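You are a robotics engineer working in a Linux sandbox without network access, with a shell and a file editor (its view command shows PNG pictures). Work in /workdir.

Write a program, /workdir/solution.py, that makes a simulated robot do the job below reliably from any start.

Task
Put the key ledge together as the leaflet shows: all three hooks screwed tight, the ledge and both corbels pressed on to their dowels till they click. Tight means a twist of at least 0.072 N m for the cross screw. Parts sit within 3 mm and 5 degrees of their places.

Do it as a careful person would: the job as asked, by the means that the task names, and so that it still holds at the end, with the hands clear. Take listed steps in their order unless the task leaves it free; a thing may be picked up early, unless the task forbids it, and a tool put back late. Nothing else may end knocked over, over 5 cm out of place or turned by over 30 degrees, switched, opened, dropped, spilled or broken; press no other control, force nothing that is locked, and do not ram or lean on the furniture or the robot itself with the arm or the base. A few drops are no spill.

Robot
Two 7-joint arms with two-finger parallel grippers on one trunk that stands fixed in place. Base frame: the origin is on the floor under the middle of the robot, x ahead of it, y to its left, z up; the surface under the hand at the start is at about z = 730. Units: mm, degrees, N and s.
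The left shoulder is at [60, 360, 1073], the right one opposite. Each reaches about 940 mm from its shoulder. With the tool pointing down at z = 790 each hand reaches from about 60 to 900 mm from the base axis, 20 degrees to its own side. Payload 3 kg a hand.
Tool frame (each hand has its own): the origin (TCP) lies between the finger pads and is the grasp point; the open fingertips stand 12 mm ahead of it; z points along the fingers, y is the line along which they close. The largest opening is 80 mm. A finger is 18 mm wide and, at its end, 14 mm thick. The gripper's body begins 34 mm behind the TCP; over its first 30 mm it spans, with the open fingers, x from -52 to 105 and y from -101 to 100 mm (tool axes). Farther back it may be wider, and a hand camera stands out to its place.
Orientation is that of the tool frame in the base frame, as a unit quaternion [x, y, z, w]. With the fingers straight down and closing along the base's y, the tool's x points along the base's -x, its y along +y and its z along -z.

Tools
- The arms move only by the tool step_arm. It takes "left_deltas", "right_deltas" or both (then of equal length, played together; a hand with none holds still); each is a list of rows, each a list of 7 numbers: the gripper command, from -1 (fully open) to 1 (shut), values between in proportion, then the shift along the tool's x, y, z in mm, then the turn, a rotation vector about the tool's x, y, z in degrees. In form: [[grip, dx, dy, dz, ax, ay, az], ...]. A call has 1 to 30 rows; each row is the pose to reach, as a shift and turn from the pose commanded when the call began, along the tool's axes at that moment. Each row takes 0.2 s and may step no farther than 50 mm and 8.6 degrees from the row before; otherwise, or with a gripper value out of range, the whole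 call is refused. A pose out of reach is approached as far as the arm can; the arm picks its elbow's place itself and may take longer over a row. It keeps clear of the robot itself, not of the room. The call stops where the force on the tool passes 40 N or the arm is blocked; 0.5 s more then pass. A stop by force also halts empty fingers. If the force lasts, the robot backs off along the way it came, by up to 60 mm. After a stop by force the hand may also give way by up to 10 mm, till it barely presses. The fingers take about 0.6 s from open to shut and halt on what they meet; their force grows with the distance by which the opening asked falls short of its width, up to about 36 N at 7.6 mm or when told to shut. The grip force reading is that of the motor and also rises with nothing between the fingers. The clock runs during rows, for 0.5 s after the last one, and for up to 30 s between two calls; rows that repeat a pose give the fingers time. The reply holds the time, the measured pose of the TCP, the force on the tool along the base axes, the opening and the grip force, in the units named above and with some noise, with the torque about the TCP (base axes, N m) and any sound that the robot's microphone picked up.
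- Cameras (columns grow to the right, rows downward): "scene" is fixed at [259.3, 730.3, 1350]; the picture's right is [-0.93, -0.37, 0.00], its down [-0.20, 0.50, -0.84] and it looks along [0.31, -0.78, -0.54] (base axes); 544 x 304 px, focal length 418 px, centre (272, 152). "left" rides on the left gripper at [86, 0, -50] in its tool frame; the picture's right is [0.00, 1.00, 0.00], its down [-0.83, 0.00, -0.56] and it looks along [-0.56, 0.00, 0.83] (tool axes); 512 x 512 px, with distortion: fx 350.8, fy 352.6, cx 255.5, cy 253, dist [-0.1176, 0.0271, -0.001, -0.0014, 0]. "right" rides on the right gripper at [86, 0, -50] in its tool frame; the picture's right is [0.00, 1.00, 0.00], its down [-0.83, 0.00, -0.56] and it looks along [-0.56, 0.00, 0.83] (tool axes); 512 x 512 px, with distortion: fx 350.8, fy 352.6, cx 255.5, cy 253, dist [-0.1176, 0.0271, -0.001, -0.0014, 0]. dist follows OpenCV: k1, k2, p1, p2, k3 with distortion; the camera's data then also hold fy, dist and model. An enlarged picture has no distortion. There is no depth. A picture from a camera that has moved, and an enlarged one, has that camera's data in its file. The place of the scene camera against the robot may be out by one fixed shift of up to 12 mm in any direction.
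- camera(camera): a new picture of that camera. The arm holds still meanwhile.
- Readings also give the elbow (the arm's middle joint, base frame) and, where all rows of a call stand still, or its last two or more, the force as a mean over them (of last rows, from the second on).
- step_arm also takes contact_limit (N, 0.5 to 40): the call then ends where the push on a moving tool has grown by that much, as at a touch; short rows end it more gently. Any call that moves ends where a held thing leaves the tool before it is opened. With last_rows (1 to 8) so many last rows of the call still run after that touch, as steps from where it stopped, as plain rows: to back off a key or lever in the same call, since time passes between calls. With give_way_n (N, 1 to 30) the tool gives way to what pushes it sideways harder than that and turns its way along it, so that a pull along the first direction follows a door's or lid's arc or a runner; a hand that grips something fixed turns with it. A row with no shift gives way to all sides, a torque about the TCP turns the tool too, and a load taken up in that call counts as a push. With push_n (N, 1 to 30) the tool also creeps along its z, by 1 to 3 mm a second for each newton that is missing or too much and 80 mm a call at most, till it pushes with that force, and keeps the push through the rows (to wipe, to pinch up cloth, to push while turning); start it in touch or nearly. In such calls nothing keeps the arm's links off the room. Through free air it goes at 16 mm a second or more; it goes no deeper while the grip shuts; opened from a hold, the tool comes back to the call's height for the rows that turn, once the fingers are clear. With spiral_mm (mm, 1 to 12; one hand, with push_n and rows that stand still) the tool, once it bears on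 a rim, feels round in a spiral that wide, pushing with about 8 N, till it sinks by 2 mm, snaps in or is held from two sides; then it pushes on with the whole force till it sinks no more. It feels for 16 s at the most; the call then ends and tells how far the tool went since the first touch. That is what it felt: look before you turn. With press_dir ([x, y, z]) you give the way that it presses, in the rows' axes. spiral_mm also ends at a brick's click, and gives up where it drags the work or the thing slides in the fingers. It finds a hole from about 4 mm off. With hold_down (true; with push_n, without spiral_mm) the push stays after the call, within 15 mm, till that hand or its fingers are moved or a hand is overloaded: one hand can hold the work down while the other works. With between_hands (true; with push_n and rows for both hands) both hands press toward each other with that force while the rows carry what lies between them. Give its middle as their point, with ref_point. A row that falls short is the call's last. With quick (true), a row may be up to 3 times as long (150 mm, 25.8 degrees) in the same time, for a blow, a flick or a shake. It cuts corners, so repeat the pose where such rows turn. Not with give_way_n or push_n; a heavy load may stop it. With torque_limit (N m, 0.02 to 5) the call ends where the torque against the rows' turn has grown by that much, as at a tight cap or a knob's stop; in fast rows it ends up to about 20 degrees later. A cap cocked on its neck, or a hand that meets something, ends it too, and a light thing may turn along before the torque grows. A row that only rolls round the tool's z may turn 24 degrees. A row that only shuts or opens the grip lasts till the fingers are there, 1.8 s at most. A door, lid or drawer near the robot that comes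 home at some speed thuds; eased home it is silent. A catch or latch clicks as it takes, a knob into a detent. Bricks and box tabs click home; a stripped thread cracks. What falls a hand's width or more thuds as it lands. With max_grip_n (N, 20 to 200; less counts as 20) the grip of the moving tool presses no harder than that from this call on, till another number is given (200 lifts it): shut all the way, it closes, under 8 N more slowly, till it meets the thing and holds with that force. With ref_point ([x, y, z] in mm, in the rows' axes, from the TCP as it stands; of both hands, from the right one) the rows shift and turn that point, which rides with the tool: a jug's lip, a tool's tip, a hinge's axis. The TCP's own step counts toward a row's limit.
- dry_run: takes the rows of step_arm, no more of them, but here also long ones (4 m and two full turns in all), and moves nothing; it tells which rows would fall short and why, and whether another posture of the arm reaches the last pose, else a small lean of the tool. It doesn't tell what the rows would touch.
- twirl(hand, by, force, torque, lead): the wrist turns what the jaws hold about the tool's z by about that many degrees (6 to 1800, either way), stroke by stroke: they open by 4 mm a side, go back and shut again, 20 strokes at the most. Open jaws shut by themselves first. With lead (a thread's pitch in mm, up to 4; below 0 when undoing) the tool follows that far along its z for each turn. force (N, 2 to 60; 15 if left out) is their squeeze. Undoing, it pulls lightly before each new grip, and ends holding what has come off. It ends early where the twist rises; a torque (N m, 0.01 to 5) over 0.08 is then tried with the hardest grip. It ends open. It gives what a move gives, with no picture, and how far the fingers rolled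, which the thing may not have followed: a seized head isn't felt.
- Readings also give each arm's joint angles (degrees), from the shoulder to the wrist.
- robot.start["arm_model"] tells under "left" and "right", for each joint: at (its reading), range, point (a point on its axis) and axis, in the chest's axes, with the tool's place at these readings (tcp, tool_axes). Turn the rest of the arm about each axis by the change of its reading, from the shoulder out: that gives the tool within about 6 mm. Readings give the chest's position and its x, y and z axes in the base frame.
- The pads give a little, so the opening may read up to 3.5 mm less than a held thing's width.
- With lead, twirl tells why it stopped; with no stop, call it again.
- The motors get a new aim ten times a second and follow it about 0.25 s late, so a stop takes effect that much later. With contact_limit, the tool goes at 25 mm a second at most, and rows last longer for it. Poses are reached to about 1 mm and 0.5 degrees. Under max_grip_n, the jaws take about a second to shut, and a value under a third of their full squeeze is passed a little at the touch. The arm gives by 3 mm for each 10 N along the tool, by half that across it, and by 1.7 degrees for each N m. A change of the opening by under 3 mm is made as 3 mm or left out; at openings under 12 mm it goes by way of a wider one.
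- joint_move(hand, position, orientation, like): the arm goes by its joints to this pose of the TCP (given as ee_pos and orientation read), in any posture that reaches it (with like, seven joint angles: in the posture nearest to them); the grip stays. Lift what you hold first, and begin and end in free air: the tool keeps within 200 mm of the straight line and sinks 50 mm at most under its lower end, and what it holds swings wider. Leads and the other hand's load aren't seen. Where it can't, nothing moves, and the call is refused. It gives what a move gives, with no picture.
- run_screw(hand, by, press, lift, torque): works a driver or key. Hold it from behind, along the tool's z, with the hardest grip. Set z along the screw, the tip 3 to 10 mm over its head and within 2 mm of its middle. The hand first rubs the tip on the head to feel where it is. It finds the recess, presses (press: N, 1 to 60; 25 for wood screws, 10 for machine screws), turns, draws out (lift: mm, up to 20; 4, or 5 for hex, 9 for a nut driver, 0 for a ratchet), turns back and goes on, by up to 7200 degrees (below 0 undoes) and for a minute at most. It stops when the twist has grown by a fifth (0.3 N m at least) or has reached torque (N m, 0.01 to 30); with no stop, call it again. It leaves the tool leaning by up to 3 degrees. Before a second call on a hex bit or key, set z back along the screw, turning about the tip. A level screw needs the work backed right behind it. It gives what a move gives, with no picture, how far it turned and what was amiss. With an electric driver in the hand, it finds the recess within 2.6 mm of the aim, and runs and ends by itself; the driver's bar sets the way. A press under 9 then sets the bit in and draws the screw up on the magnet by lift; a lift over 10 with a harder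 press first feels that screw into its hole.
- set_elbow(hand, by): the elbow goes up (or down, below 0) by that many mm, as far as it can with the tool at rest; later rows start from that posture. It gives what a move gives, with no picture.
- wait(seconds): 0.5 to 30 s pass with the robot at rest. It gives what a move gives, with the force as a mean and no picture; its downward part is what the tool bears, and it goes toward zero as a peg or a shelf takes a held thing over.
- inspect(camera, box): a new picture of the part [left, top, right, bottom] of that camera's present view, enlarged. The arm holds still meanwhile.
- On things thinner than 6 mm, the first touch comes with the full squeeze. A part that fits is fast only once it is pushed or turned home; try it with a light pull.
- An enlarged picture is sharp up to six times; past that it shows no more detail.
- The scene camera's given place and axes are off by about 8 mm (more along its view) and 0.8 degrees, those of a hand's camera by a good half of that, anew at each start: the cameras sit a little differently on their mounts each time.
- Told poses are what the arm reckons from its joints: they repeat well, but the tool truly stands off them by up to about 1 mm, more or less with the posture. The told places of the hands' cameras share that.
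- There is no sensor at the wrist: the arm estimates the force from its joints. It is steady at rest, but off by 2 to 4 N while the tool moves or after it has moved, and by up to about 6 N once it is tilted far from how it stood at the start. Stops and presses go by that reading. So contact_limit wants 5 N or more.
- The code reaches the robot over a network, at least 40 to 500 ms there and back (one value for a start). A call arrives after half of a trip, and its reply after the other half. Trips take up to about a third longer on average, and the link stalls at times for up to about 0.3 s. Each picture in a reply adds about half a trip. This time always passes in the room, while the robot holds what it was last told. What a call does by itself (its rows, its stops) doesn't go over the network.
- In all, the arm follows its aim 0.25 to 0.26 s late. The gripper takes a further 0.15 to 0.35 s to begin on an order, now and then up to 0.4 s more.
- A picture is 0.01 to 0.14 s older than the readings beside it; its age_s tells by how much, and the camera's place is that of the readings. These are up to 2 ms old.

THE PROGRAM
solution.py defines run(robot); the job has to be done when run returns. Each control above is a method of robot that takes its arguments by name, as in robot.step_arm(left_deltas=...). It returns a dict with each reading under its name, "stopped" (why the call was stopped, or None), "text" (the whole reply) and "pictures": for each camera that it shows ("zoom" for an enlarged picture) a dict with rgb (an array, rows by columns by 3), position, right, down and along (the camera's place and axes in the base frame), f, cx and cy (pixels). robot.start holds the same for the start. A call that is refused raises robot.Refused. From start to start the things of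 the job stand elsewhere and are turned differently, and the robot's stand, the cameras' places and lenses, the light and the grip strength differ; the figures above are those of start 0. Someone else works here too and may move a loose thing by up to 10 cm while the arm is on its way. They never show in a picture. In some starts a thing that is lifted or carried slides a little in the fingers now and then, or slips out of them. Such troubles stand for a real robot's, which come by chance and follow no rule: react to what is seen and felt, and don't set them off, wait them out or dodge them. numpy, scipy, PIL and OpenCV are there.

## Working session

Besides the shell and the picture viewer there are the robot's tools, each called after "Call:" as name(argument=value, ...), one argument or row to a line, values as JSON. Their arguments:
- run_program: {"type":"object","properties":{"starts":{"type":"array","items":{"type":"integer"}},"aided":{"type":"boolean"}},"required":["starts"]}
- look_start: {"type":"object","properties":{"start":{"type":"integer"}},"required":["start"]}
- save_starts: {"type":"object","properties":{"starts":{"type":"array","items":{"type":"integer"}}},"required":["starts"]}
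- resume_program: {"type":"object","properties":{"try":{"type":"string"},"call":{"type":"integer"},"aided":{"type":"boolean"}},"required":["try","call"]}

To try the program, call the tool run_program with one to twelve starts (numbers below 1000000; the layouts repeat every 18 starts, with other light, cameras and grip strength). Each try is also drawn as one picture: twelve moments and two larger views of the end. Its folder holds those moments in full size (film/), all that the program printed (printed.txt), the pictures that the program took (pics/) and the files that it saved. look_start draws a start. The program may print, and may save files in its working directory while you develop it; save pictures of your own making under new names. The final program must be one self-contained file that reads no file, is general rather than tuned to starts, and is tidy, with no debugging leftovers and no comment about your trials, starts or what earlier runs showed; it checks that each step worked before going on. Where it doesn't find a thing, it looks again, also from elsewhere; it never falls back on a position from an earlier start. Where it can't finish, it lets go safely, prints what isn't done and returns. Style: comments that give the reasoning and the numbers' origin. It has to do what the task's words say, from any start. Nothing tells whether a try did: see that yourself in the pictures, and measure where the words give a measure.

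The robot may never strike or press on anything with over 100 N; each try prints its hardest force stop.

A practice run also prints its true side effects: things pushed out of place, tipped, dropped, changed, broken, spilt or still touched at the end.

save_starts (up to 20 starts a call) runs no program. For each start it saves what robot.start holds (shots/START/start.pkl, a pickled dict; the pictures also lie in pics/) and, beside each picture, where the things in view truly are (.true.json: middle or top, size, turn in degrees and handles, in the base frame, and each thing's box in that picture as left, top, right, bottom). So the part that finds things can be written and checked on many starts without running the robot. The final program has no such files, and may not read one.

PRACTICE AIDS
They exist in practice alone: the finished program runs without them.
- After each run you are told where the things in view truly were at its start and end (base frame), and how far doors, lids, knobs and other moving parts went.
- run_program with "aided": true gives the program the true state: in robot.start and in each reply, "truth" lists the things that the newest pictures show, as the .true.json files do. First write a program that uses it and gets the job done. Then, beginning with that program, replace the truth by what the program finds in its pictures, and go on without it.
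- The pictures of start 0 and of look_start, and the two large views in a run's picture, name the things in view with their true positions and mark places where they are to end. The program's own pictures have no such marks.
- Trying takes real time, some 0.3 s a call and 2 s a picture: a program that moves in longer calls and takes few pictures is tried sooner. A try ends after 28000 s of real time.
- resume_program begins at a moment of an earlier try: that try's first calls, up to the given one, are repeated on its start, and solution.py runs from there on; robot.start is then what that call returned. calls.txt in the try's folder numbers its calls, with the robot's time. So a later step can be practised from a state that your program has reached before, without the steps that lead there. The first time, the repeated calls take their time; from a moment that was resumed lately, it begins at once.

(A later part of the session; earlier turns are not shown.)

```bash
cd /workdir; cat src/g_plan.py src/h_work.py
```

```text
# ------------------------------------------------------------------- planning

SPARE = 6       # mm between each open finger and the part
RELAY_COST = 5  # of setting a part down and taking it anew, in the units of Hand.strain
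# Where on the pad (tool x and z) a pinch may lie, and how much less that is liked than its middle.
PAD_SPOTS = ((0, 2, 0), (0, 5, 0.3), (0, 8, 0.8), (-6, 9, 2.5), (6, 9, 2.5))
PALM_POINTS = PALM.skin[(PALM.skin[:, 2] > -110) | (np.arange(len(PALM.skin)) % 4 == 0)]
WRIST_BALL = 62 * unit([p for p in product((-1, 0, 1), repeat=3) if any(p)])

Grasps = namedtuple('Grasps', 'tools widths costs')
Leg = namedtuple('Leg', 'hand grasp width source target last')


@cache
def grasps_of(kind):
    """The tool poses (in the part's frame) from which the hand can pinch a kind of part."""
    skin = kind.shape.skin[::1 + len(kind.shape.skin) // 500]
    found = []
    for pinch, flip, turn, (aside, depth, cost) in product(
            kind.pinches, (0,) if kind.turned else (0, 180), range(0, 360, 5 if kind.turned else 10), PAD_SPOTS):
        R = swing(Y, np.array(pinch.axis, float)) @ rot(Y, turn) @ rot(Z, flip)
        tool = frame(pinch.point - R @ (aside, 0, depth), R)
        local = apply(inv(tool), skin)
        if (all(shape.distance(local - pose[:3, 3]).min() > 0 for shape, pose in fingers_at(frame(), pinch.width + 2))
                and PALM.distance(local).min() > 3):
            found.append((tool, pinch.width, pinch.cost + cost))
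    return Grasps(*map(np.array, zip(*found)))


def finger_points(*gaps):
    return np.vstack([apply(pose, shape.skin) for gap in gaps for shape, pose in fingers_at(frame(), gap)])


def crowding(tools, width, relief):
    """How near to other things the hand comes at these poses; infinite where it would touch them."""
    fingers = apply_each(tools, finger_points(width, width + 2 * SPARE))
    cost = np.where(relief.room(fingers, 1) > 0.5, 0.0, np.inf)
    free = cost == 0
    fingers, palm = fingers[free], apply_each(tools[free], PALM_POINTS)
    cost[free] = (np.where(relief.room(palm, 4) > 2, 0, np.inf) + np.clip(2 - relief.room(palm, 9) / 6, 0, 2)
                  + 2 * (relief.room(fingers, 4) < 0.5) + np.clip(1 - relief.room(fingers, 1) / 2.5, 0, 1))
    return cost


def twins(kind, pose):
    """The poses in which a part is the same to the hand as in this one."""
    if not kind.turned:
        return [pose]
    standing = abs(pose[2, 2]) > 0.8
    level = spun(pose, Y if standing else np.cross(pose[:3, 2], Z))
    # Rolled by 12 degrees about a lying part, the gripper's body clears things that are 20 mm taller on one side.
    turns = range(0, 360, 15) if standing else np.add.outer((0, 180), (0, -12, 12) if kind is DRIVERS else 0).ravel()
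    return [level @ frame(R=rot(Z, turn)) for turn in turns]


class Station:
    """A place of a part, with what each grasp costs each hand there and the best of its poses for that."""

    def __init__(self, kind, poses, hands, relief, fuss=lambda tools: 0):
        grasps = grasps_of(kind)
        self.poses = np.array(poses)
        tools = self.poses[:, None] @ grasps.tools
        costs = np.full((len(hands),) + tools.shape[:2], np.inf)
        down = tools[..., 2, 2] < 0
        costs[:, down] = [hand.strain(tools[down]) + fuss(tools[down]) for hand in hands]
        for width in set(grasps.widths):
            chosen = (costs.min(axis=0) < np.inf) & (grasps.widths == width)
            costs[:, chosen] += crowding(tools[chosen], width, relief)
        for cost, hand in zip(costs, hands):
            wrists = hand.wrist(tools[cost < np.inf])[0]
            cost[cost < np.inf] += np.where(relief.room(wrists[:, None] + WRIST_BALL, 9) > 10, 0, np.inf)
        self.costs, self.choice = costs.min(axis=1), costs.argmin(axis=1)

    def pose(self, h, g):
        return self.poses[self.choice[h, g]]


def alike(kind, a, b):
    turn = angle(a[:3, 2], b[:3, 2]) if kind.turned else turn_between(a, b)
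    return turn < 20 and np.linalg.norm((a - b)[:3, 3]) < 30


def relays(kind, spots, hands, relief, been):
    """Stations at which a part can be set down to take it anew, in any of its steady rests."""
    for spot, rest in product(spots, kind.rests[:{HOOKS: 4, CORBELS: 4, SCREWS: 2}.get(kind, 1)]):
        for yaw in [0] if kind.turned and abs(rest[2]) == 1 else range(0, 360, 30):
            R = resting(rest, yaw)
            pose = relief.settle(kind.shape, frame(spot - R @ kind.shape.middle, R))
            if not any(alike(kind, pose, other) for other in been):
                # Where the fingers meet the ground first, a broad part may drop the last 3 mm.
                yield Station(kind, twins(kind, pose if kind.turned else shifted(pose, 3 * Z)), hands, relief)


def legs(kind, start, goal, hands, stops):
    """First legs of the ways from start to goal, the best first. stops() gives the
    relays, which are worked out only if there is no easy direct way."""
    grasps = grasps_of(kind)
    stations, onward = [goal], goal.costs[None]
    if (start.costs + grasps.costs + goal.costs).min() > RELAY_COST + 3:
        stations += stops()
        costs = np.array([station.costs for station in stations])
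        rest = np.r_[0, np.full(len(stations) - 1, np.inf)]  # of the way on from each station
        for _ in range(3):
            best = (costs + rest[:, None, None]).min(axis=0)
            rest[1:] = RELAY_COST + (costs[1:] + grasps.costs + best).min(axis=(1, 2))
        onward = costs + rest[:, None, None]
    totals = start.costs + grasps.costs + onward.min(axis=0)
    for h, g in zip(*np.unravel_index(np.argsort(totals, axis=None), totals.shape)):
        if totals[h, g] == np.inf:
            return
        station = stations[onward[:, h, g].argmin()]
        yield Leg(hands[h], grasps.tools[g], grasps.widths[g], start.pose(h, g), station.pose(h, g), station is goal)


# ------------------------------------------------------- moving and looking about

# Survey views of a hand: the point looked at (on the mat, y toward the hand's side), yaw, lean, distance.
# The first four cover that side of the table, the last three show the back board from close by.
SURVEY = ((-40, 300, 0, -10, 330), (0, 300, 80, -10, 330), (-110, 120, 60, -5, 320), (-110, 120, -60, -5, 320),
          (-10, 110, -70, 0, 190), (-10, 110, 70, 0, 190), (-10, 80, 0, 15, 260))
FINE = (3, 2, 1.5, 1, 0.7, 0.5)  # search widths for enlarged pictures


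class Scout:
    """Moves the hands about the bench and keeps the knowledge of it up to date."""

    def __init__(self, robot):
        readings = dict(robot.start)
        self.hands = self.left, self.right = [Hand(robot, name, readings) for name in ('left', 'right')]
        self.bench = None

    def other(self, hand):
        return self.right if hand is self.left else self.left

    # ---- moving

    def level_for(self, hand, stops):
        """The height at which the hand, with its load, clears everything on its way through the stops."""
        relief = self.bench.relief(hand.load)
        body = [PALM_POINTS, finger_points(hand.gap)]
        if hand.load:
            body.append(apply(hand.hold, hand.load.shape.skin[::7]))
        poses = np.array([hand.aim] + hand.path(stops, 10, 5))
        points = np.hstack([apply_each(poses, np.vstack(body)), hand.wrist(poses)[0][:, None] + WRIST_BALL])
        # Things may stand where they aren't known to: an empty hand stays above the tallest,
        # a load, which shouldn't have far to fall, above the hooks.
        floor = self.bench.mat[2, 3] + (45 if hand.load else 75)
        room = np.minimum(relief.room(points, 9) - 10, points[..., 2].min(axis=1) - floor)
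        return (poses[:, 2, 3] - room).max()

    def routes(self, hand, goal):
        """Ways up, over and down to the goal that the arm can go, the best first: straight, by way of
        the table's front where the leaflet is in the way, and by way of a pose in which the arm is at ease."""
        straight, front = [goal], [shifted(hand.aim, -130 * X), shifted(goal, -130 * X), goal]
        level = self.level_for(hand, straight)
        hindered = level > max(hand.aim[2, 3], goal[2, 3]) + 90 and self.level_for(hand, front) < level - 30
        for stops in [front] * int(hindered) + [straight, [hand.ease, goal]]:
            height = level if stops is straight else self.level_for(hand, stops)
            route = [shifted(stop, Z * max(height - stop[2, 3], 0)) for stop in [hand.aim] + stops] + [goal]
            if height < 1150 and hand.can_reach(*route):
                yield route

    def travel(self, hand, goal):
        route = next(self.routes(hand, goal), None)
        if route is None and np.linalg.norm((hand.aim - hand.ease)[:3, 3]) > 5:
            # By its joints the arm goes a wide way, so the hand first rises, and draws in as a stretched arm must.
            DEBUG('UNWIND', hand.name, hand.read('joint angles'), hand.aim[:3, 3], goal[:3, 3])
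            high = shifted(hand.aim, Z * max(hand.ease[2, 3] - hand.aim[2, 3], 0) + 40 * unit((hand.ease - hand.aim)[:3, 3]))
            hand.play(hand.path([high], 30))
            if hand.pose[2, 3] > hand.ease[2, 3] - 40:
                hand.unwind(hand.ease)
                route = next(self.routes(hand, goal), None)
        if route is None:
            raise Trouble(f'the {hand.name} hand has no free way')
        hand.move(*route, step=30 if hand.load else ROW_MM, settle=3)

    def park(self, hand):
        """On the hand's own side, out of the other's way and clear of the wall."""
        place = frame((450, max(hand.side * 440, self.bench.mat[1, 3] - 430), 1000), DOWN)
        if np.linalg.norm((hand.aim - place)[:3, 3]) > 30:
            self.travel(hand, place)

    def make_way(self, hand):
        self.park(self.other(hand))

    def back_off(self, hand, height=60):
        hand.move(shifted(hand.aim, height * way_out(hand.aim)), step=20, settle=3)

    def go_and_look(self, hand, target, distance, yaw, lean):
        """Brings the camera before a point; tells whether it could."""
        self.make_way(hand)
        for tool in hand.viewpoints(target, distance, yaw, lean)[:12]:
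            if self.bench.relief(hand.load).room(apply(tool, PALM_POINTS), 9) > 25 and hand.can_reach(tool):
                self.travel(hand, tool)
                return True
        return False

    def free_hand(self, point):
        return min(self.hands, key=lambda hand: np.linalg.norm(point - hand.shoulder) + 400 * bool(hand.load))

    # ---- the first look

    def first_look(self):
        """Finds the back board from high above."""
        for x, y in ((470, 0), (540, -120), (540, 120)):
            for hand in sorted(self.hands, key=lambda hand: -hand.side * y):
                hand.move(frame((x, y + hand.side * 190, 1090), DOWN), settle=3)
            views = [hand.picture() for hand in self.hands]
            board = find_board(views, TABLE)
            if board is not None:
                return board, views
        raise Trouble("the back board isn't in sight")

    def tour(self, hand, stops):
        return [hand.picture() for x, y, yaw, lean, distance in stops
                if self.go_and_look(hand, apply(self.bench.mat, (x, hand.side * y, 15)), distance, yaw, lean)]

    def calibrate(self, hand, views):
        """Finds how the camera truly sits on the hand, together with the back board's pose: the views
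        agree on the board only with the right mount, and the finger pads tie the camera to the TCP."""
        hand.open(24)
        pads = [hand.zoom(apply(hand.pose, box_corners((-9, 9), (-24, 24), (-6, 12))), 2)]
        hand.open(70)
        pads += [hand.zoom(apply(hand.pose, box_corners((-9, 9), (35 * side, 49 * side), (-6, 12))), 4)
                 for side in (1, -1)]
        for close_ups, slack, reaches in (([], [5, 5, 8, 1, 1, 1, 5, 5, 2, 1], [10, 10, 8, 6, 4, 3, 2, 1, 1]),
                                          (pads, [3, 3, 3, 0.5, 0.5, 0.5, 3, 3, 3, 1], [2, 2, 1.5, 1, 0.7, 0.5, 0.3])):
            board = lambda x, start=self.bench.board: shifted(start @ frame(R=rot(Z, x[9])), x[6:9])
            mount = lambda x, start=hand.mount: start @ nudge(x)
            sights = [(view, BOARD, lambda x, tool=view.tool: (board(x), tool @ mount(x)), view.fingers)
                      for view in views]
            sights += [(view, PADS[side], lambda x, at=side * view.gap / 2: (frame(at * Y), mount(x)), ())
                       for view in close_ups for side in (1, -1)]
            x, tally = fit(sights, slack, reaches)
            self.bench.board, hand.mount = board(x), mount(x)
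        shares = tally[:len(views), 0] / np.maximum(tally[:len(views), 1], 1)
        DEBUG('calibrated', hand.name, self.bench.board[:3, 3], hand.mount[:3, 3], shares)
        if len(views) < 5 or np.sort(shares)[1] < 0.55:
            hand.mount = hand.told_mount
            raise Trouble(f"the {hand.name} camera's views of the back board disagree")
        for view in views:
            view.mount = hand.mount

    def survey(self):
        """Finds the mat and everything on it, and calibrates both hand cameras on the way."""
        board, first = self.first_look()
        bench = self.bench = Bench(board, board)
        bench.leaflet = board @ frame((170, 0, -MAT_HEIGHT))
        self.right.arm.wall = board[1, 3] - SIDE_WALL
        views, wide = [], list(first)
        for hand, overview in zip(self.hands[::-1], first[::-1]):
            seen = self.tour(hand, SURVEY)
            self.calibrate(hand, seen)
            overview.mount = hand.mount
            views, wide = views + seen, wide + seen[:4]
        bench.mat = refine(views, MAT, bench.board, [3, 3, 1, 0.01, 0.01, 0.3], [5, 3, 2, 1.5], bench.flat()[1:]).pose
        mat = bench.mat
        # The ledge and the screwdriver are kept between chocks.
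        ledge = refine(views, LEDGE, mat @ frame((120, 0, 0)), [2, 8, 1, 0.1, 1, 0.5], [8, 5, 3, 2, 1.5], bench.flat())
        driver = search(wide[2:6], DRIVER, [mat @ frame((-4, -290, 12), resting(DRIVERS.rests[0], yaw + flip))
                                            for yaw in range(-9, 10, 3) for flip in (0, 180)], grid(30, 3), 3.5)
        driver = refine(wide[2:6], DRIVER, driver, [3, 3, 2, 1, 1, 2], [4, 3, 2, 1.5], bench.flat())
        leaflet = search(wide, LEAFLET, [mat @ frame((185, 0, -MAT_HEIGHT), rot(Z, yaw)) for yaw in range(-6, 7, 2)],
                         grid(20, 4, [X])[:, None].repeat(71, 1).reshape(-1, 3) + np.tile(grid(140, 4, [Y]), (11, 1)),
                         5, [(LEDGE, ledge.pose)])
        bench.leaflet = refine(wide, LEAFLET, leaflet, [4, 4, 0.5, 0.1, 0.1, 1], [6, 4, 3, 2], [(LEDGE, ledge.pose)]).pose
        bench.parts = [Part(kind, match.pose if match.share > 0.5 else None)
                       for kind, match in ((LEDGES, ledge), (DRIVERS, driver))]
        bench.parts += [Part(kind) for kind in [HOOKS] * 3 + [SCREWS] * 3 + [CORBELS] * 2]
        self.seek(views)

    # ---- finding things again

    def close_ups(self, spot, kind):
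        hand = self.free_hand(spot)
        around = spot + box_corners(*[(-8 - kind.shape.size / 2, 8 + kind.shape.size / 2)] * 3)
        return [hand.zoom(around, 2) for yaw in (-50, 50)
                if self.go_and_look(hand, spot, 170 + kind.shape.size / 2, yaw, 10)]

    def seek(self, views, near=None):
        """Looks for the lost parts in the views: near a point, or else about the mat and then all over the table."""
        bench = self.bench
        table = np.mgrid[-360:260:3, -470:480:3, 0:1].reshape(3, -1).T
        by_mat = np.all(np.abs(table[:, :2]) < np.divide(MAT_SIZE, 2) + 75, axis=1)
        table = apply(bench.mat, table)
        for area in (table[by_mat], table) if near is None else [table[np.linalg.norm((table - near)[:, :2], axis=1) < 220]]:
            wanted = [part.kind for part in bench.parts if part.lost]
            if not (wanted and views and len(area)):
                return
            # A screw may lie on the plate of a mounted hook, so only its curl hides things.
            hooks = [part for part in bench.parts if part.kind is HOOKS and part.seat is not None]
            flat = bench.flat() + [(HOOK, bench.place_of(hook)) for hook in hooks]
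            tall = (bench.tall(*hooks, *(hand.load for hand in self.hands)) + [(LEAFLET, bench.leaflet)]
                    + [(CURL, bench.place_of(hook)) for hook in hooks])
            for kind, pose in find_parts(views, wanted, area, bench.ground(), flat, tall, self.close_ups):
                part = next(part for part in bench.parts if part.lost and part.kind is kind)
                if kind is LEDGES and part.pose is not None and pose[:3, 1] @ part.pose[:3, 1] < 0:
                    pose = pose @ frame(R=rot(Z, 180))  # it looks the same end for end, but won't have turned so far
                part.pose, part.lost = pose, False
                DEBUG('found', kind.name, apply(pose, kind.shape.middle), pose[2, :3])

    def review(self, views, near=None):
        """Holds what is known against new views: what isn't where it was counts as lost, and is looked for."""
        bench = self.bench
        self.locate_board(views)
        for part in bench.parts:
            if not part.lost and part.seat is None and all(hand.load is not part for hand in self.hands):
                match = refine(views, part.shape, part.pose, [1.5] * 6, [2, 1.5, 1], bench.solids(part))
                DEBUG('review', part.kind.name, part.pose[:3, 3], match.share, match.length)
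                part.lost = match.share < 0.45 and match.length > 3 * part.shape.size
        self.seek(views, near)

    def look_round(self, point):
        hand = self.free_hand(point)
        point = np.r_[point[:2], self.bench.mat[2, 3] + 15]
        views = [hand.picture() for yaw, lean in ((-65, -5), (0, -15), (65, -5))
                 if self.go_and_look(hand, point, 290, yaw, lean)]
        self.review(views, point)

    def look_everywhere(self, turn):
        """The survey's wide views, with more toward the table's front, from other sides with each turn."""
        stops = [(x, y, yaw + 25 * (turn % 3 - 1), lean, distance) for x, y, yaw, lean, distance in
                 SURVEY[:4] + ((-220, 300, -45, -15, 330), (-220, 100, 45, -15, 330), (40, 90, 0, -15, 300))]
        self.review([view for hand in self.hands if not hand.load for view in self.tour(hand, stops)])

    def locate_board(self, views, near=None):
        """Fits the back board anew, best about the point near: it lies loose, and the arm's error differs from place to place."""
        bench = self.bench
        others = bench.tall(*(hand.load for hand in self.hands)) + [
            (hand.load.shape, hand.pose @ hand.hold) for hand in self.hands if hand.load]
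        about = None if near is None else frame(near)
        match = refine(views, BOARD, bench.board, [2, 2, 1, 0.1, 0.1, 0.4], FINE[:-1], others, about)
        if match.length > 300 and match.share < 0.55:
            poses = [bench.board @ frame(R=rot(Z, yaw)) for yaw in np.arange(-30, 31, 2)]
            board = search(views, BOARD, poses, grid(110, 5), 7, others)
            match = refine(views, BOARD, board, [5, 5, 1, 0.1, 0.1, 2], (8, 6, 4) + FINE[:-1], others)
            if match.share < 0.55:
                raise Trouble("the back board isn't where it was")
        DEBUG('board', match.pose[:3, 3] - bench.board[:3, 3], heading(match.pose[:, 0]), match.share, match.length)
        bench.board = match.pose

    def sight(self, hand, part, pose, slack):
        """The fit of a part that is expected at a pose, in a new enlarged picture."""
        view = hand.zoom(apply(pose, part.shape.corners), 12)
        others = self.bench.solids(part, hand.load)
        match = refine([view], part.shape, pose, slack, FINE, others)
        if match.share < 0.75:
            turns = [frame(pose[:3, 3], rot(Z, yaw) @ pose[:3, :3]) for yaw in np.arange(-3, 4) * 250 / part.shape.size]
            found = search([view], part.shape, turns, grid(10, 1), 1.5, others)
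            match = max(match, refine([view], part.shape, found, slack, FINE, others), key=worth)
        DEBUG('sight', part.kind.name, match.pose[:3, 3] - pose[:3, 3], turn_vector(match.pose @ inv(pose)), match.share, view=view, show=[(part.shape, match.pose)])
        return match
```

```bash
cd /workdir; cat src/i_carry.py; cat dev/j1.py dev/x2.py dev/rec.py dev/mk.sh dev/fk.sh
```

```text
# ------------------------------------------------------------------- carrying

def way_out(tool):
    """Up, as far as the pads allow: a part slides from between them without touching."""
    return unit(Z - tool[2, 1] * tool[:3, 1])


def squared(hold, grasp):
    """Closing pads centre a part and turn its pinched faces flat to them."""
    pinch = hold @ grasp
    return frame(pinch[:3, 3] * (1, 0, 1), swing(pinch[:3, 1], Y) @ pinch[:3, :3]) @ inv(grasp)


class Porter(Scout):
    """Picks parts up and sets them down."""

    def __init__(self, robot):
        super().__init__(robot)
        self.leg = None   # the last one begun
        self.failed = []  # legs that ended in trouble

    def station(self, part, pose, **options):
        return Station(part.kind, twins(part.kind, pose), self.hands, self.bench.relief(part), **options)

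    def next_leg(self, part, goal, been):
        """The best first leg of a part's way to a station that the arm can really do; not back to where it has been."""
        relief = self.bench.relief(part)
        poses = twins(part.kind, part.pose)
        if part.kind is LEDGES:
            # Between its chocks the ledge can tip toward the robot by 10 degrees, which brings the wrist 40 mm nearer.
            back = unit(np.cross(Z, part.pose[:3, 1]) * np.sign(part.pose[1, 1]))
            foot = frame(part.pose[:3, 3] + 8 * back)
            poses += [foot @ frame(R=rot(np.cross(Z, back), tip)) @ inv(foot) @ part.pose for tip in (5, 10)]
        start = Station(part.kind, poses, self.hands, relief, lambda tools: 8 * np.abs(tools[:, 2, 1]))
        stops = lambda: list(relays(part.kind, self.bench.free_spots(part), self.hands, relief, been))
        return self.reachable(legs(part.kind, start, goal, self.hands, stops), part)

    def reachable(self, offers, part):
        """The first of the legs on offer that isn't like a failed one and that its arm can do."""
        shunned = [(leg.hand, leg.source @ leg.grasp) for leg in self.failed]
        fresh = (leg for leg in islice(offers, 600)
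                 if not any(hand is leg.hand and turn_between(leg.source @ leg.grasp, tool) < 15
                            and np.linalg.norm((leg.source @ leg.grasp - tool)[:3, 3]) < 40 for hand, tool in shunned))
        for leg in islice(fresh, 60):
            source, target = leg.source @ leg.grasp, leg.target @ leg.grasp
            if leg.hand.can_reach(shifted(source, 70 * Z), source, shifted(source, 70 * Z), shifted(target, 70 * Z), target):
                DEBUG('leg', leg.hand.name, leg.last, lean_of(source), lean_of(target), leg.grasp[:3, 3])
                self.make_way(leg.hand)
                return leg
            DEBUG('unreachable', leg.hand.name)
        self.failed, part.lost = [], part.seat is None  # a new look may show that it lies otherwise
        raise Trouble(f'no grasp is free for the {part.kind.name}')

    def grip(self, part, leg):
        """Takes hold of a part as planned. Gives False if it lies too differently for that plan."""
        hand, before = leg.hand, part.pose
        tool = leg.source @ leg.grasp
        hand.open()
        self.travel(hand, shifted(tool, max(45, 0.4 * part.shape.size) * way_out(tool) - 20 * tool[:3, 2]))
        match = self.sight(hand, part, before, [4, 4, 0.7, 1, 1, 4] if self.is_level(part) else [4, 4, 1.5, 3, 3, 4])
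        if match.share < 0.55:
            part.lost = True
            raise Trouble(f"the {part.kind.name} isn't where it was")
        part.pose = spun(match.pose, before[:3, 1]) if part.kind.turned else match.pose
        if self.is_level(part):
            part.pose = self.levelled(part)
        change = part.pose @ inv(before)
        if np.linalg.norm((change @ tool - tool)[:3, 3]) > 4 or turn_between(part.pose, before) > 6:
            return False
        tool = change @ tool
        tipped = angle(leg.source[:3, 2], before[:3, 2]) > 1
        hand.open(leg.width + 2 * SPARE + 24 * tipped)
        hand.move(shifted(tool, 30 * way_out(tool)), step=25)
        hand.trim(shifted(tool, 30 * way_out(tool)), 0.6, 2)
        if hand.touch(-30 * way_out(tool), 8, 4) and hand.pose[2, 3] - tool[2, 3] > 2:
            raise Trouble(f'the fingers met something beside the {part.kind.name}')
        hand.shut()
        hand.load, hand.leg = part, leg._replace(source=change @ leg.source)
        hand.hold = squared(inv(hand.pose) @ hand.leg.source, leg.grasp)
        DEBUG('gripped', hand.name, hand.gap, leg.width, hand.pose[:3, 3] - tool[:3, 3], 'lean', lean_of(tool), hand.read('force'))
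        if not hand.holding:
            raise Trouble(f"the fingers didn't get the {part.kind.name}")
        return True

    def levelled(self, part):
        """The part's pose, tipped to the nearest of its rests."""
        down = max((part.pose[:3, :3] @ unit(rest) for rest in part.kind.rests), key=lambda down: -down[2])
        if part.kind.turned and abs(part.pose[2, 2]) < 0.8:
            return part.pose
        middle = frame(apply(part.pose, part.shape.middle))
        return middle @ frame(R=swing(down, -Z)) @ inv(middle) @ part.pose

    def is_level(self, part):
        return turn_between(part.pose, self.levelled(part)) < 4

    def fetch(self, part, goal):
        """Gets a part into a hand from which it can go to a station, setting it down on the way if need be."""
        been = []
        for _ in range(7):
            been.append(part.pose)
            leg = self.leg = self.next_leg(part, goal, been)
            if self.grip(part, leg):
                self.back_off(leg.hand, 25)
                if leg.last:
                    return leg.hand
                self.put(leg.hand, leg.target)
        raise Trouble(f"the {part.kind.name} couldn't be turned as needed")

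    def measure_load(self, hand):
        """A load may have slid or turned between the pads."""
        part = hand.load
        if not hand.holding:
            raise Trouble(f'the {part.kind.name} is no longer in the hand')
        view = hand.zoom(apply(hand.pose @ hand.hold, part.shape.corners), 12)
        fitted = lambda start: refine([view], part.shape, start, [2, 0.3, 2, 0.5, 3, 0.5], FINE + (0.4,), about=view.tool)
        match = fitted(view.tool @ hand.hold)
        if match.share < 0.93:
            # The lines that lie along the pads fit even after a slide, so a fair share proves little.
            poses = [view.tool @ frame(R=rot(Y, turn)) @ hand.hold for turn in np.arange(-7, 8) * min(5, 350 / part.shape.size)]
            slid = fitted(search([view], part.shape, poses, grid(14, 1, view.tool[:3, [0, 2]].T), 1.5))
            if slid.share > match.share + 0.08 and slid.length > 0.7 * match.length:
                match = slid
        hold = inv(view.tool) @ match.pose
        DEBUG('load', part.kind.name, (hold @ inv(hand.hold))[:3, 3], turn_vector(hold @ inv(hand.hold)), match.share, hand.gap, view=view, show=[(part.shape, match.pose)])
        if match.share < (0.5 if part.kind in (LEDGES, DRIVERS) else 0.68):
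            raise Trouble(f"the {part.kind.name} doesn't sit in the hand as it should")
        # The camera looks along the ledge and sees neither end, so it tells only a large slide.
        if part.kind is not LEDGES or turn_between(hold, hand.hold) > 3 or abs((hold @ inv(hand.hold))[2, 3]) > 3:
            hand.hold = spun(hold, hand.hold[:3, 1]) if part.kind.turned else hold

    def release(self, hand, height=60):
        part = hand.load
        part.pose = hand.pose @ hand.hold
        hand.open(hand.leg.width + 2 * SPARE)
        hand.load = None
        self.back_off(hand, height)

    def put(self, hand, target, measure=True):
        """Sets the load down on the table, by touch."""
        part = hand.load
        self.travel(hand, shifted(target @ inv(hand.hold), 28 * Z))
        if measure:
            self.measure_load(hand)
            hand.move(shifted(target @ inv(hand.hold), 28 * Z))
        if not hand.touch(-21 * Z, 7, 3):
            hand.touch(-14 * Z, 5, 0.7)
        DEBUG('put', part.kind.name, (hand.pose @ hand.hold - target)[:3, 3], hand.read('force'))
        self.release(hand)
        part.pose = self.bench.ground().settle(part.shape, self.levelled(part))
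START=int(os.getcwd().split('start')[-1].split('_')[0]) if 'start' in os.getcwd() else -1
REC=[None]
def fmt(x):
    if isinstance(x,(float,np.floating)): return f'{x:.2f}'
    if isinstance(x,tuple): return ' '.join(map(fmt,x))
    return str(x)
def DEBUG(*a,view=None,show=(),trouble=None):
    if view is not None: dump(str(a[0]).replace(' ','_'),view,show)
    log(f't{REC[0].t:.0f}',*map(fmt,a),f'#{dump.n}' if view is not None else '')
    if trouble is not None and not isinstance(trouble,Trouble): log('BUG',traceback.format_exc())
    if a[0] in ('DONE','TROUBLE'): true('hook','screw','corbel','ledge','screwdriver','board')
def true(*names):
    if REC[0].truth: log('   TRUE',' '.join(f"{t['name'].split()[-1][:6]}{tuple(round(c) for c in t['centre'])}y{t['yaw']:.0f}t{t['tilt']:.0f}".replace(' ','') for t in REC[0].truth if t['name'].split()[-1] in names and t['name']!='work board'))
plain_run=run
LIMIT,CPU_LIMIT=3600,900
def main(robot):
    REC[0]=robot; plain_run(robot)
run=recorded(main)


# ---- dev only
import pickle, time, traceback, os
np.set_printoptions(suppress=True, precision=2, linewidth=170)
LOG = []
REPLAY = None  # (tape file, calls)
LIMIT, CPU_LIMIT = 600, 400  # seconds of real and of processor time for a test
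T0 = time.time()
def log(*a):
    with open('log.txt', 'a') as f: f.write(f'{time.time()-T0:5.0f} ' + ' '.join(str(x) for x in a) + '\n')
class TimeUp(BaseException): pass
def time_up(*a): raise TimeUp()
def pack(r):
    return {**r, 'pictures': {k: {**p, 'rgb': cv2.imencode('.png', p['rgb'])[1]} for k, p in (r.get('pictures') or {}).items()}}
def unpack(r):
    return {**r, 'pictures': {k: {**p, 'rgb': p['rgb'] if p['rgb'].ndim == 3 else cv2.imdecode(p['rgb'], 1)} for k, p in (r.get('pictures') or {}).items()}}
def vpack(v):
    d = dict(v.__dict__); d.pop('tones'); d['rgb'] = cv2.imencode('.png', v.rgb)[1]; return d
class Recorder:
    def __init__(s, robot):
        s.robot, s.start, s.Refused, s.tape, s.old = robot, robot.start, robot.Refused, [], []
        if REPLAY:
            s.start, old = pickle.load(open(REPLAY[0], 'rb')); s.old = old[:REPLAY[1]]
        s.truth = s.start.get('truth'); s.t = 0
    def __getattr__(s, name):
        def f(**kw):
            n = len(s.tape)
            if n < len(s.old) and s.old[n][0] != name:
                if name in ('step_arm', 'dry_run'):
                    log('replay: extra', name, n); return dict([r for m, k, r in s.tape if m == name and not isinstance(r, str)][-1])
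                while n < len(s.old) and s.old[n][0] in ('step_arm', 'dry_run'): log('replay: skipped', n + 1); s.tape.append(s.old[n]); n += 1
            if n < len(s.old):
                if s.old[n][0] != name: raise RuntimeError(f'replay differs at {n+1}: {s.old[n][0]} vs {name}')
                r = s.old[n][2]
                if isinstance(r, str): s.tape.append(s.old[n]); raise s.Refused(r)
                if n + 1 == len(s.old): log('---- live from here')
            else:
                try: r = getattr(s.robot, name)(**kw)
                except s.robot.Refused as e:
                    s.tape.append((name, kw, str(e))); log('REFUSED', name, e); raise
            s.tape.append((name, kw, r if n < len(s.old) else pack(r)))
            if r.get('truth'): s.truth = r['truth']
            s.t = r.get('time') or s.t
            extra = [l for l in r['text'].split('\n') if not l.startswith(('time:', 'left_', 'right_', 'chest ', 'truth', 'taken')) and 'joints allow' not in l and 'every row is in reach' not in l and 'cy of its own' not in l]
            extra = [l for l in extra if l]
            if extra and name not in ('camera', 'inspect'): log(f'  [{len(s.tape)} {name} t={r.get("time")}]', ' | '.join(extra)[:500].replace("; the commanded pose now lies on the row's line, as far along as the tool got", ''))
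            return unpack(r)
        return f
def dump(name, view, items, others=()):
    im = np.ascontiguousarray(view.rgb[:, :, ::-1]).copy()
    for shape, pose in items:
        p, t = view.visible(shape, pose, view.fingers + list(others))
        if len(p):
            for u in view.project(apply(pose, p)):
                cv2.circle(im, (int(round(u[0] * 16)), int(round(u[1] * 16))), 12, (0, 255, 0), -1, cv2.LINE_AA, 4)
    dump.n = getattr(dump, 'n', 0) + 1
    cv2.imwrite(f'd{dump.n:03d}_{name}.jpg', im)
def recorded(main):
    def run(robot):
        import signal, threading
        guard = threading.Timer(LIMIT + 200, os._exit, [3]); guard.daemon = True; guard.start()
        try:
            signal.signal(signal.SIGALRM, time_up); signal.signal(signal.SIGPROF, time_up)
            signal.setitimer(signal.ITIMER_REAL, LIMIT); signal.setitimer(signal.ITIMER_PROF, CPU_LIMIT)
        except ValueError: log('no signals')
        rec = Recorder(robot)
        try: main(rec)
        except (Exception, TimeUp): log(traceback.format_exc()); print(traceback.format_exc()[-200:])
        signal.setitimer(signal.ITIMER_REAL, 0); signal.setitimer(signal.ITIMER_PROF, 0); guard.cancel()
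        log('end; robot time', rec.t, 'cpu', round(time.process_time()))
        pickle.dump((rec.start, rec.tape), open('tape.pkl', 'wb'))
    return run
#!/bin/bash
cd /workdir; cat src/[a-z]_*.py dev/rec.py "$@" > solution.py; python3 -c "import solution"
#!/bin/bash
# fk.sh "0" "6 3" ... : two at a time
export OMP_NUM_THREADS=1 OPENBLAS_NUM_THREADS=1
printf '%s\n' "$@" | xargs -P2 -I{} sh -c 'timeout 540 python3 /workdir/dev/fake.py {} 2>&1 | grep -v "^Trouble" | tail -14 | cut -c1-330'
```

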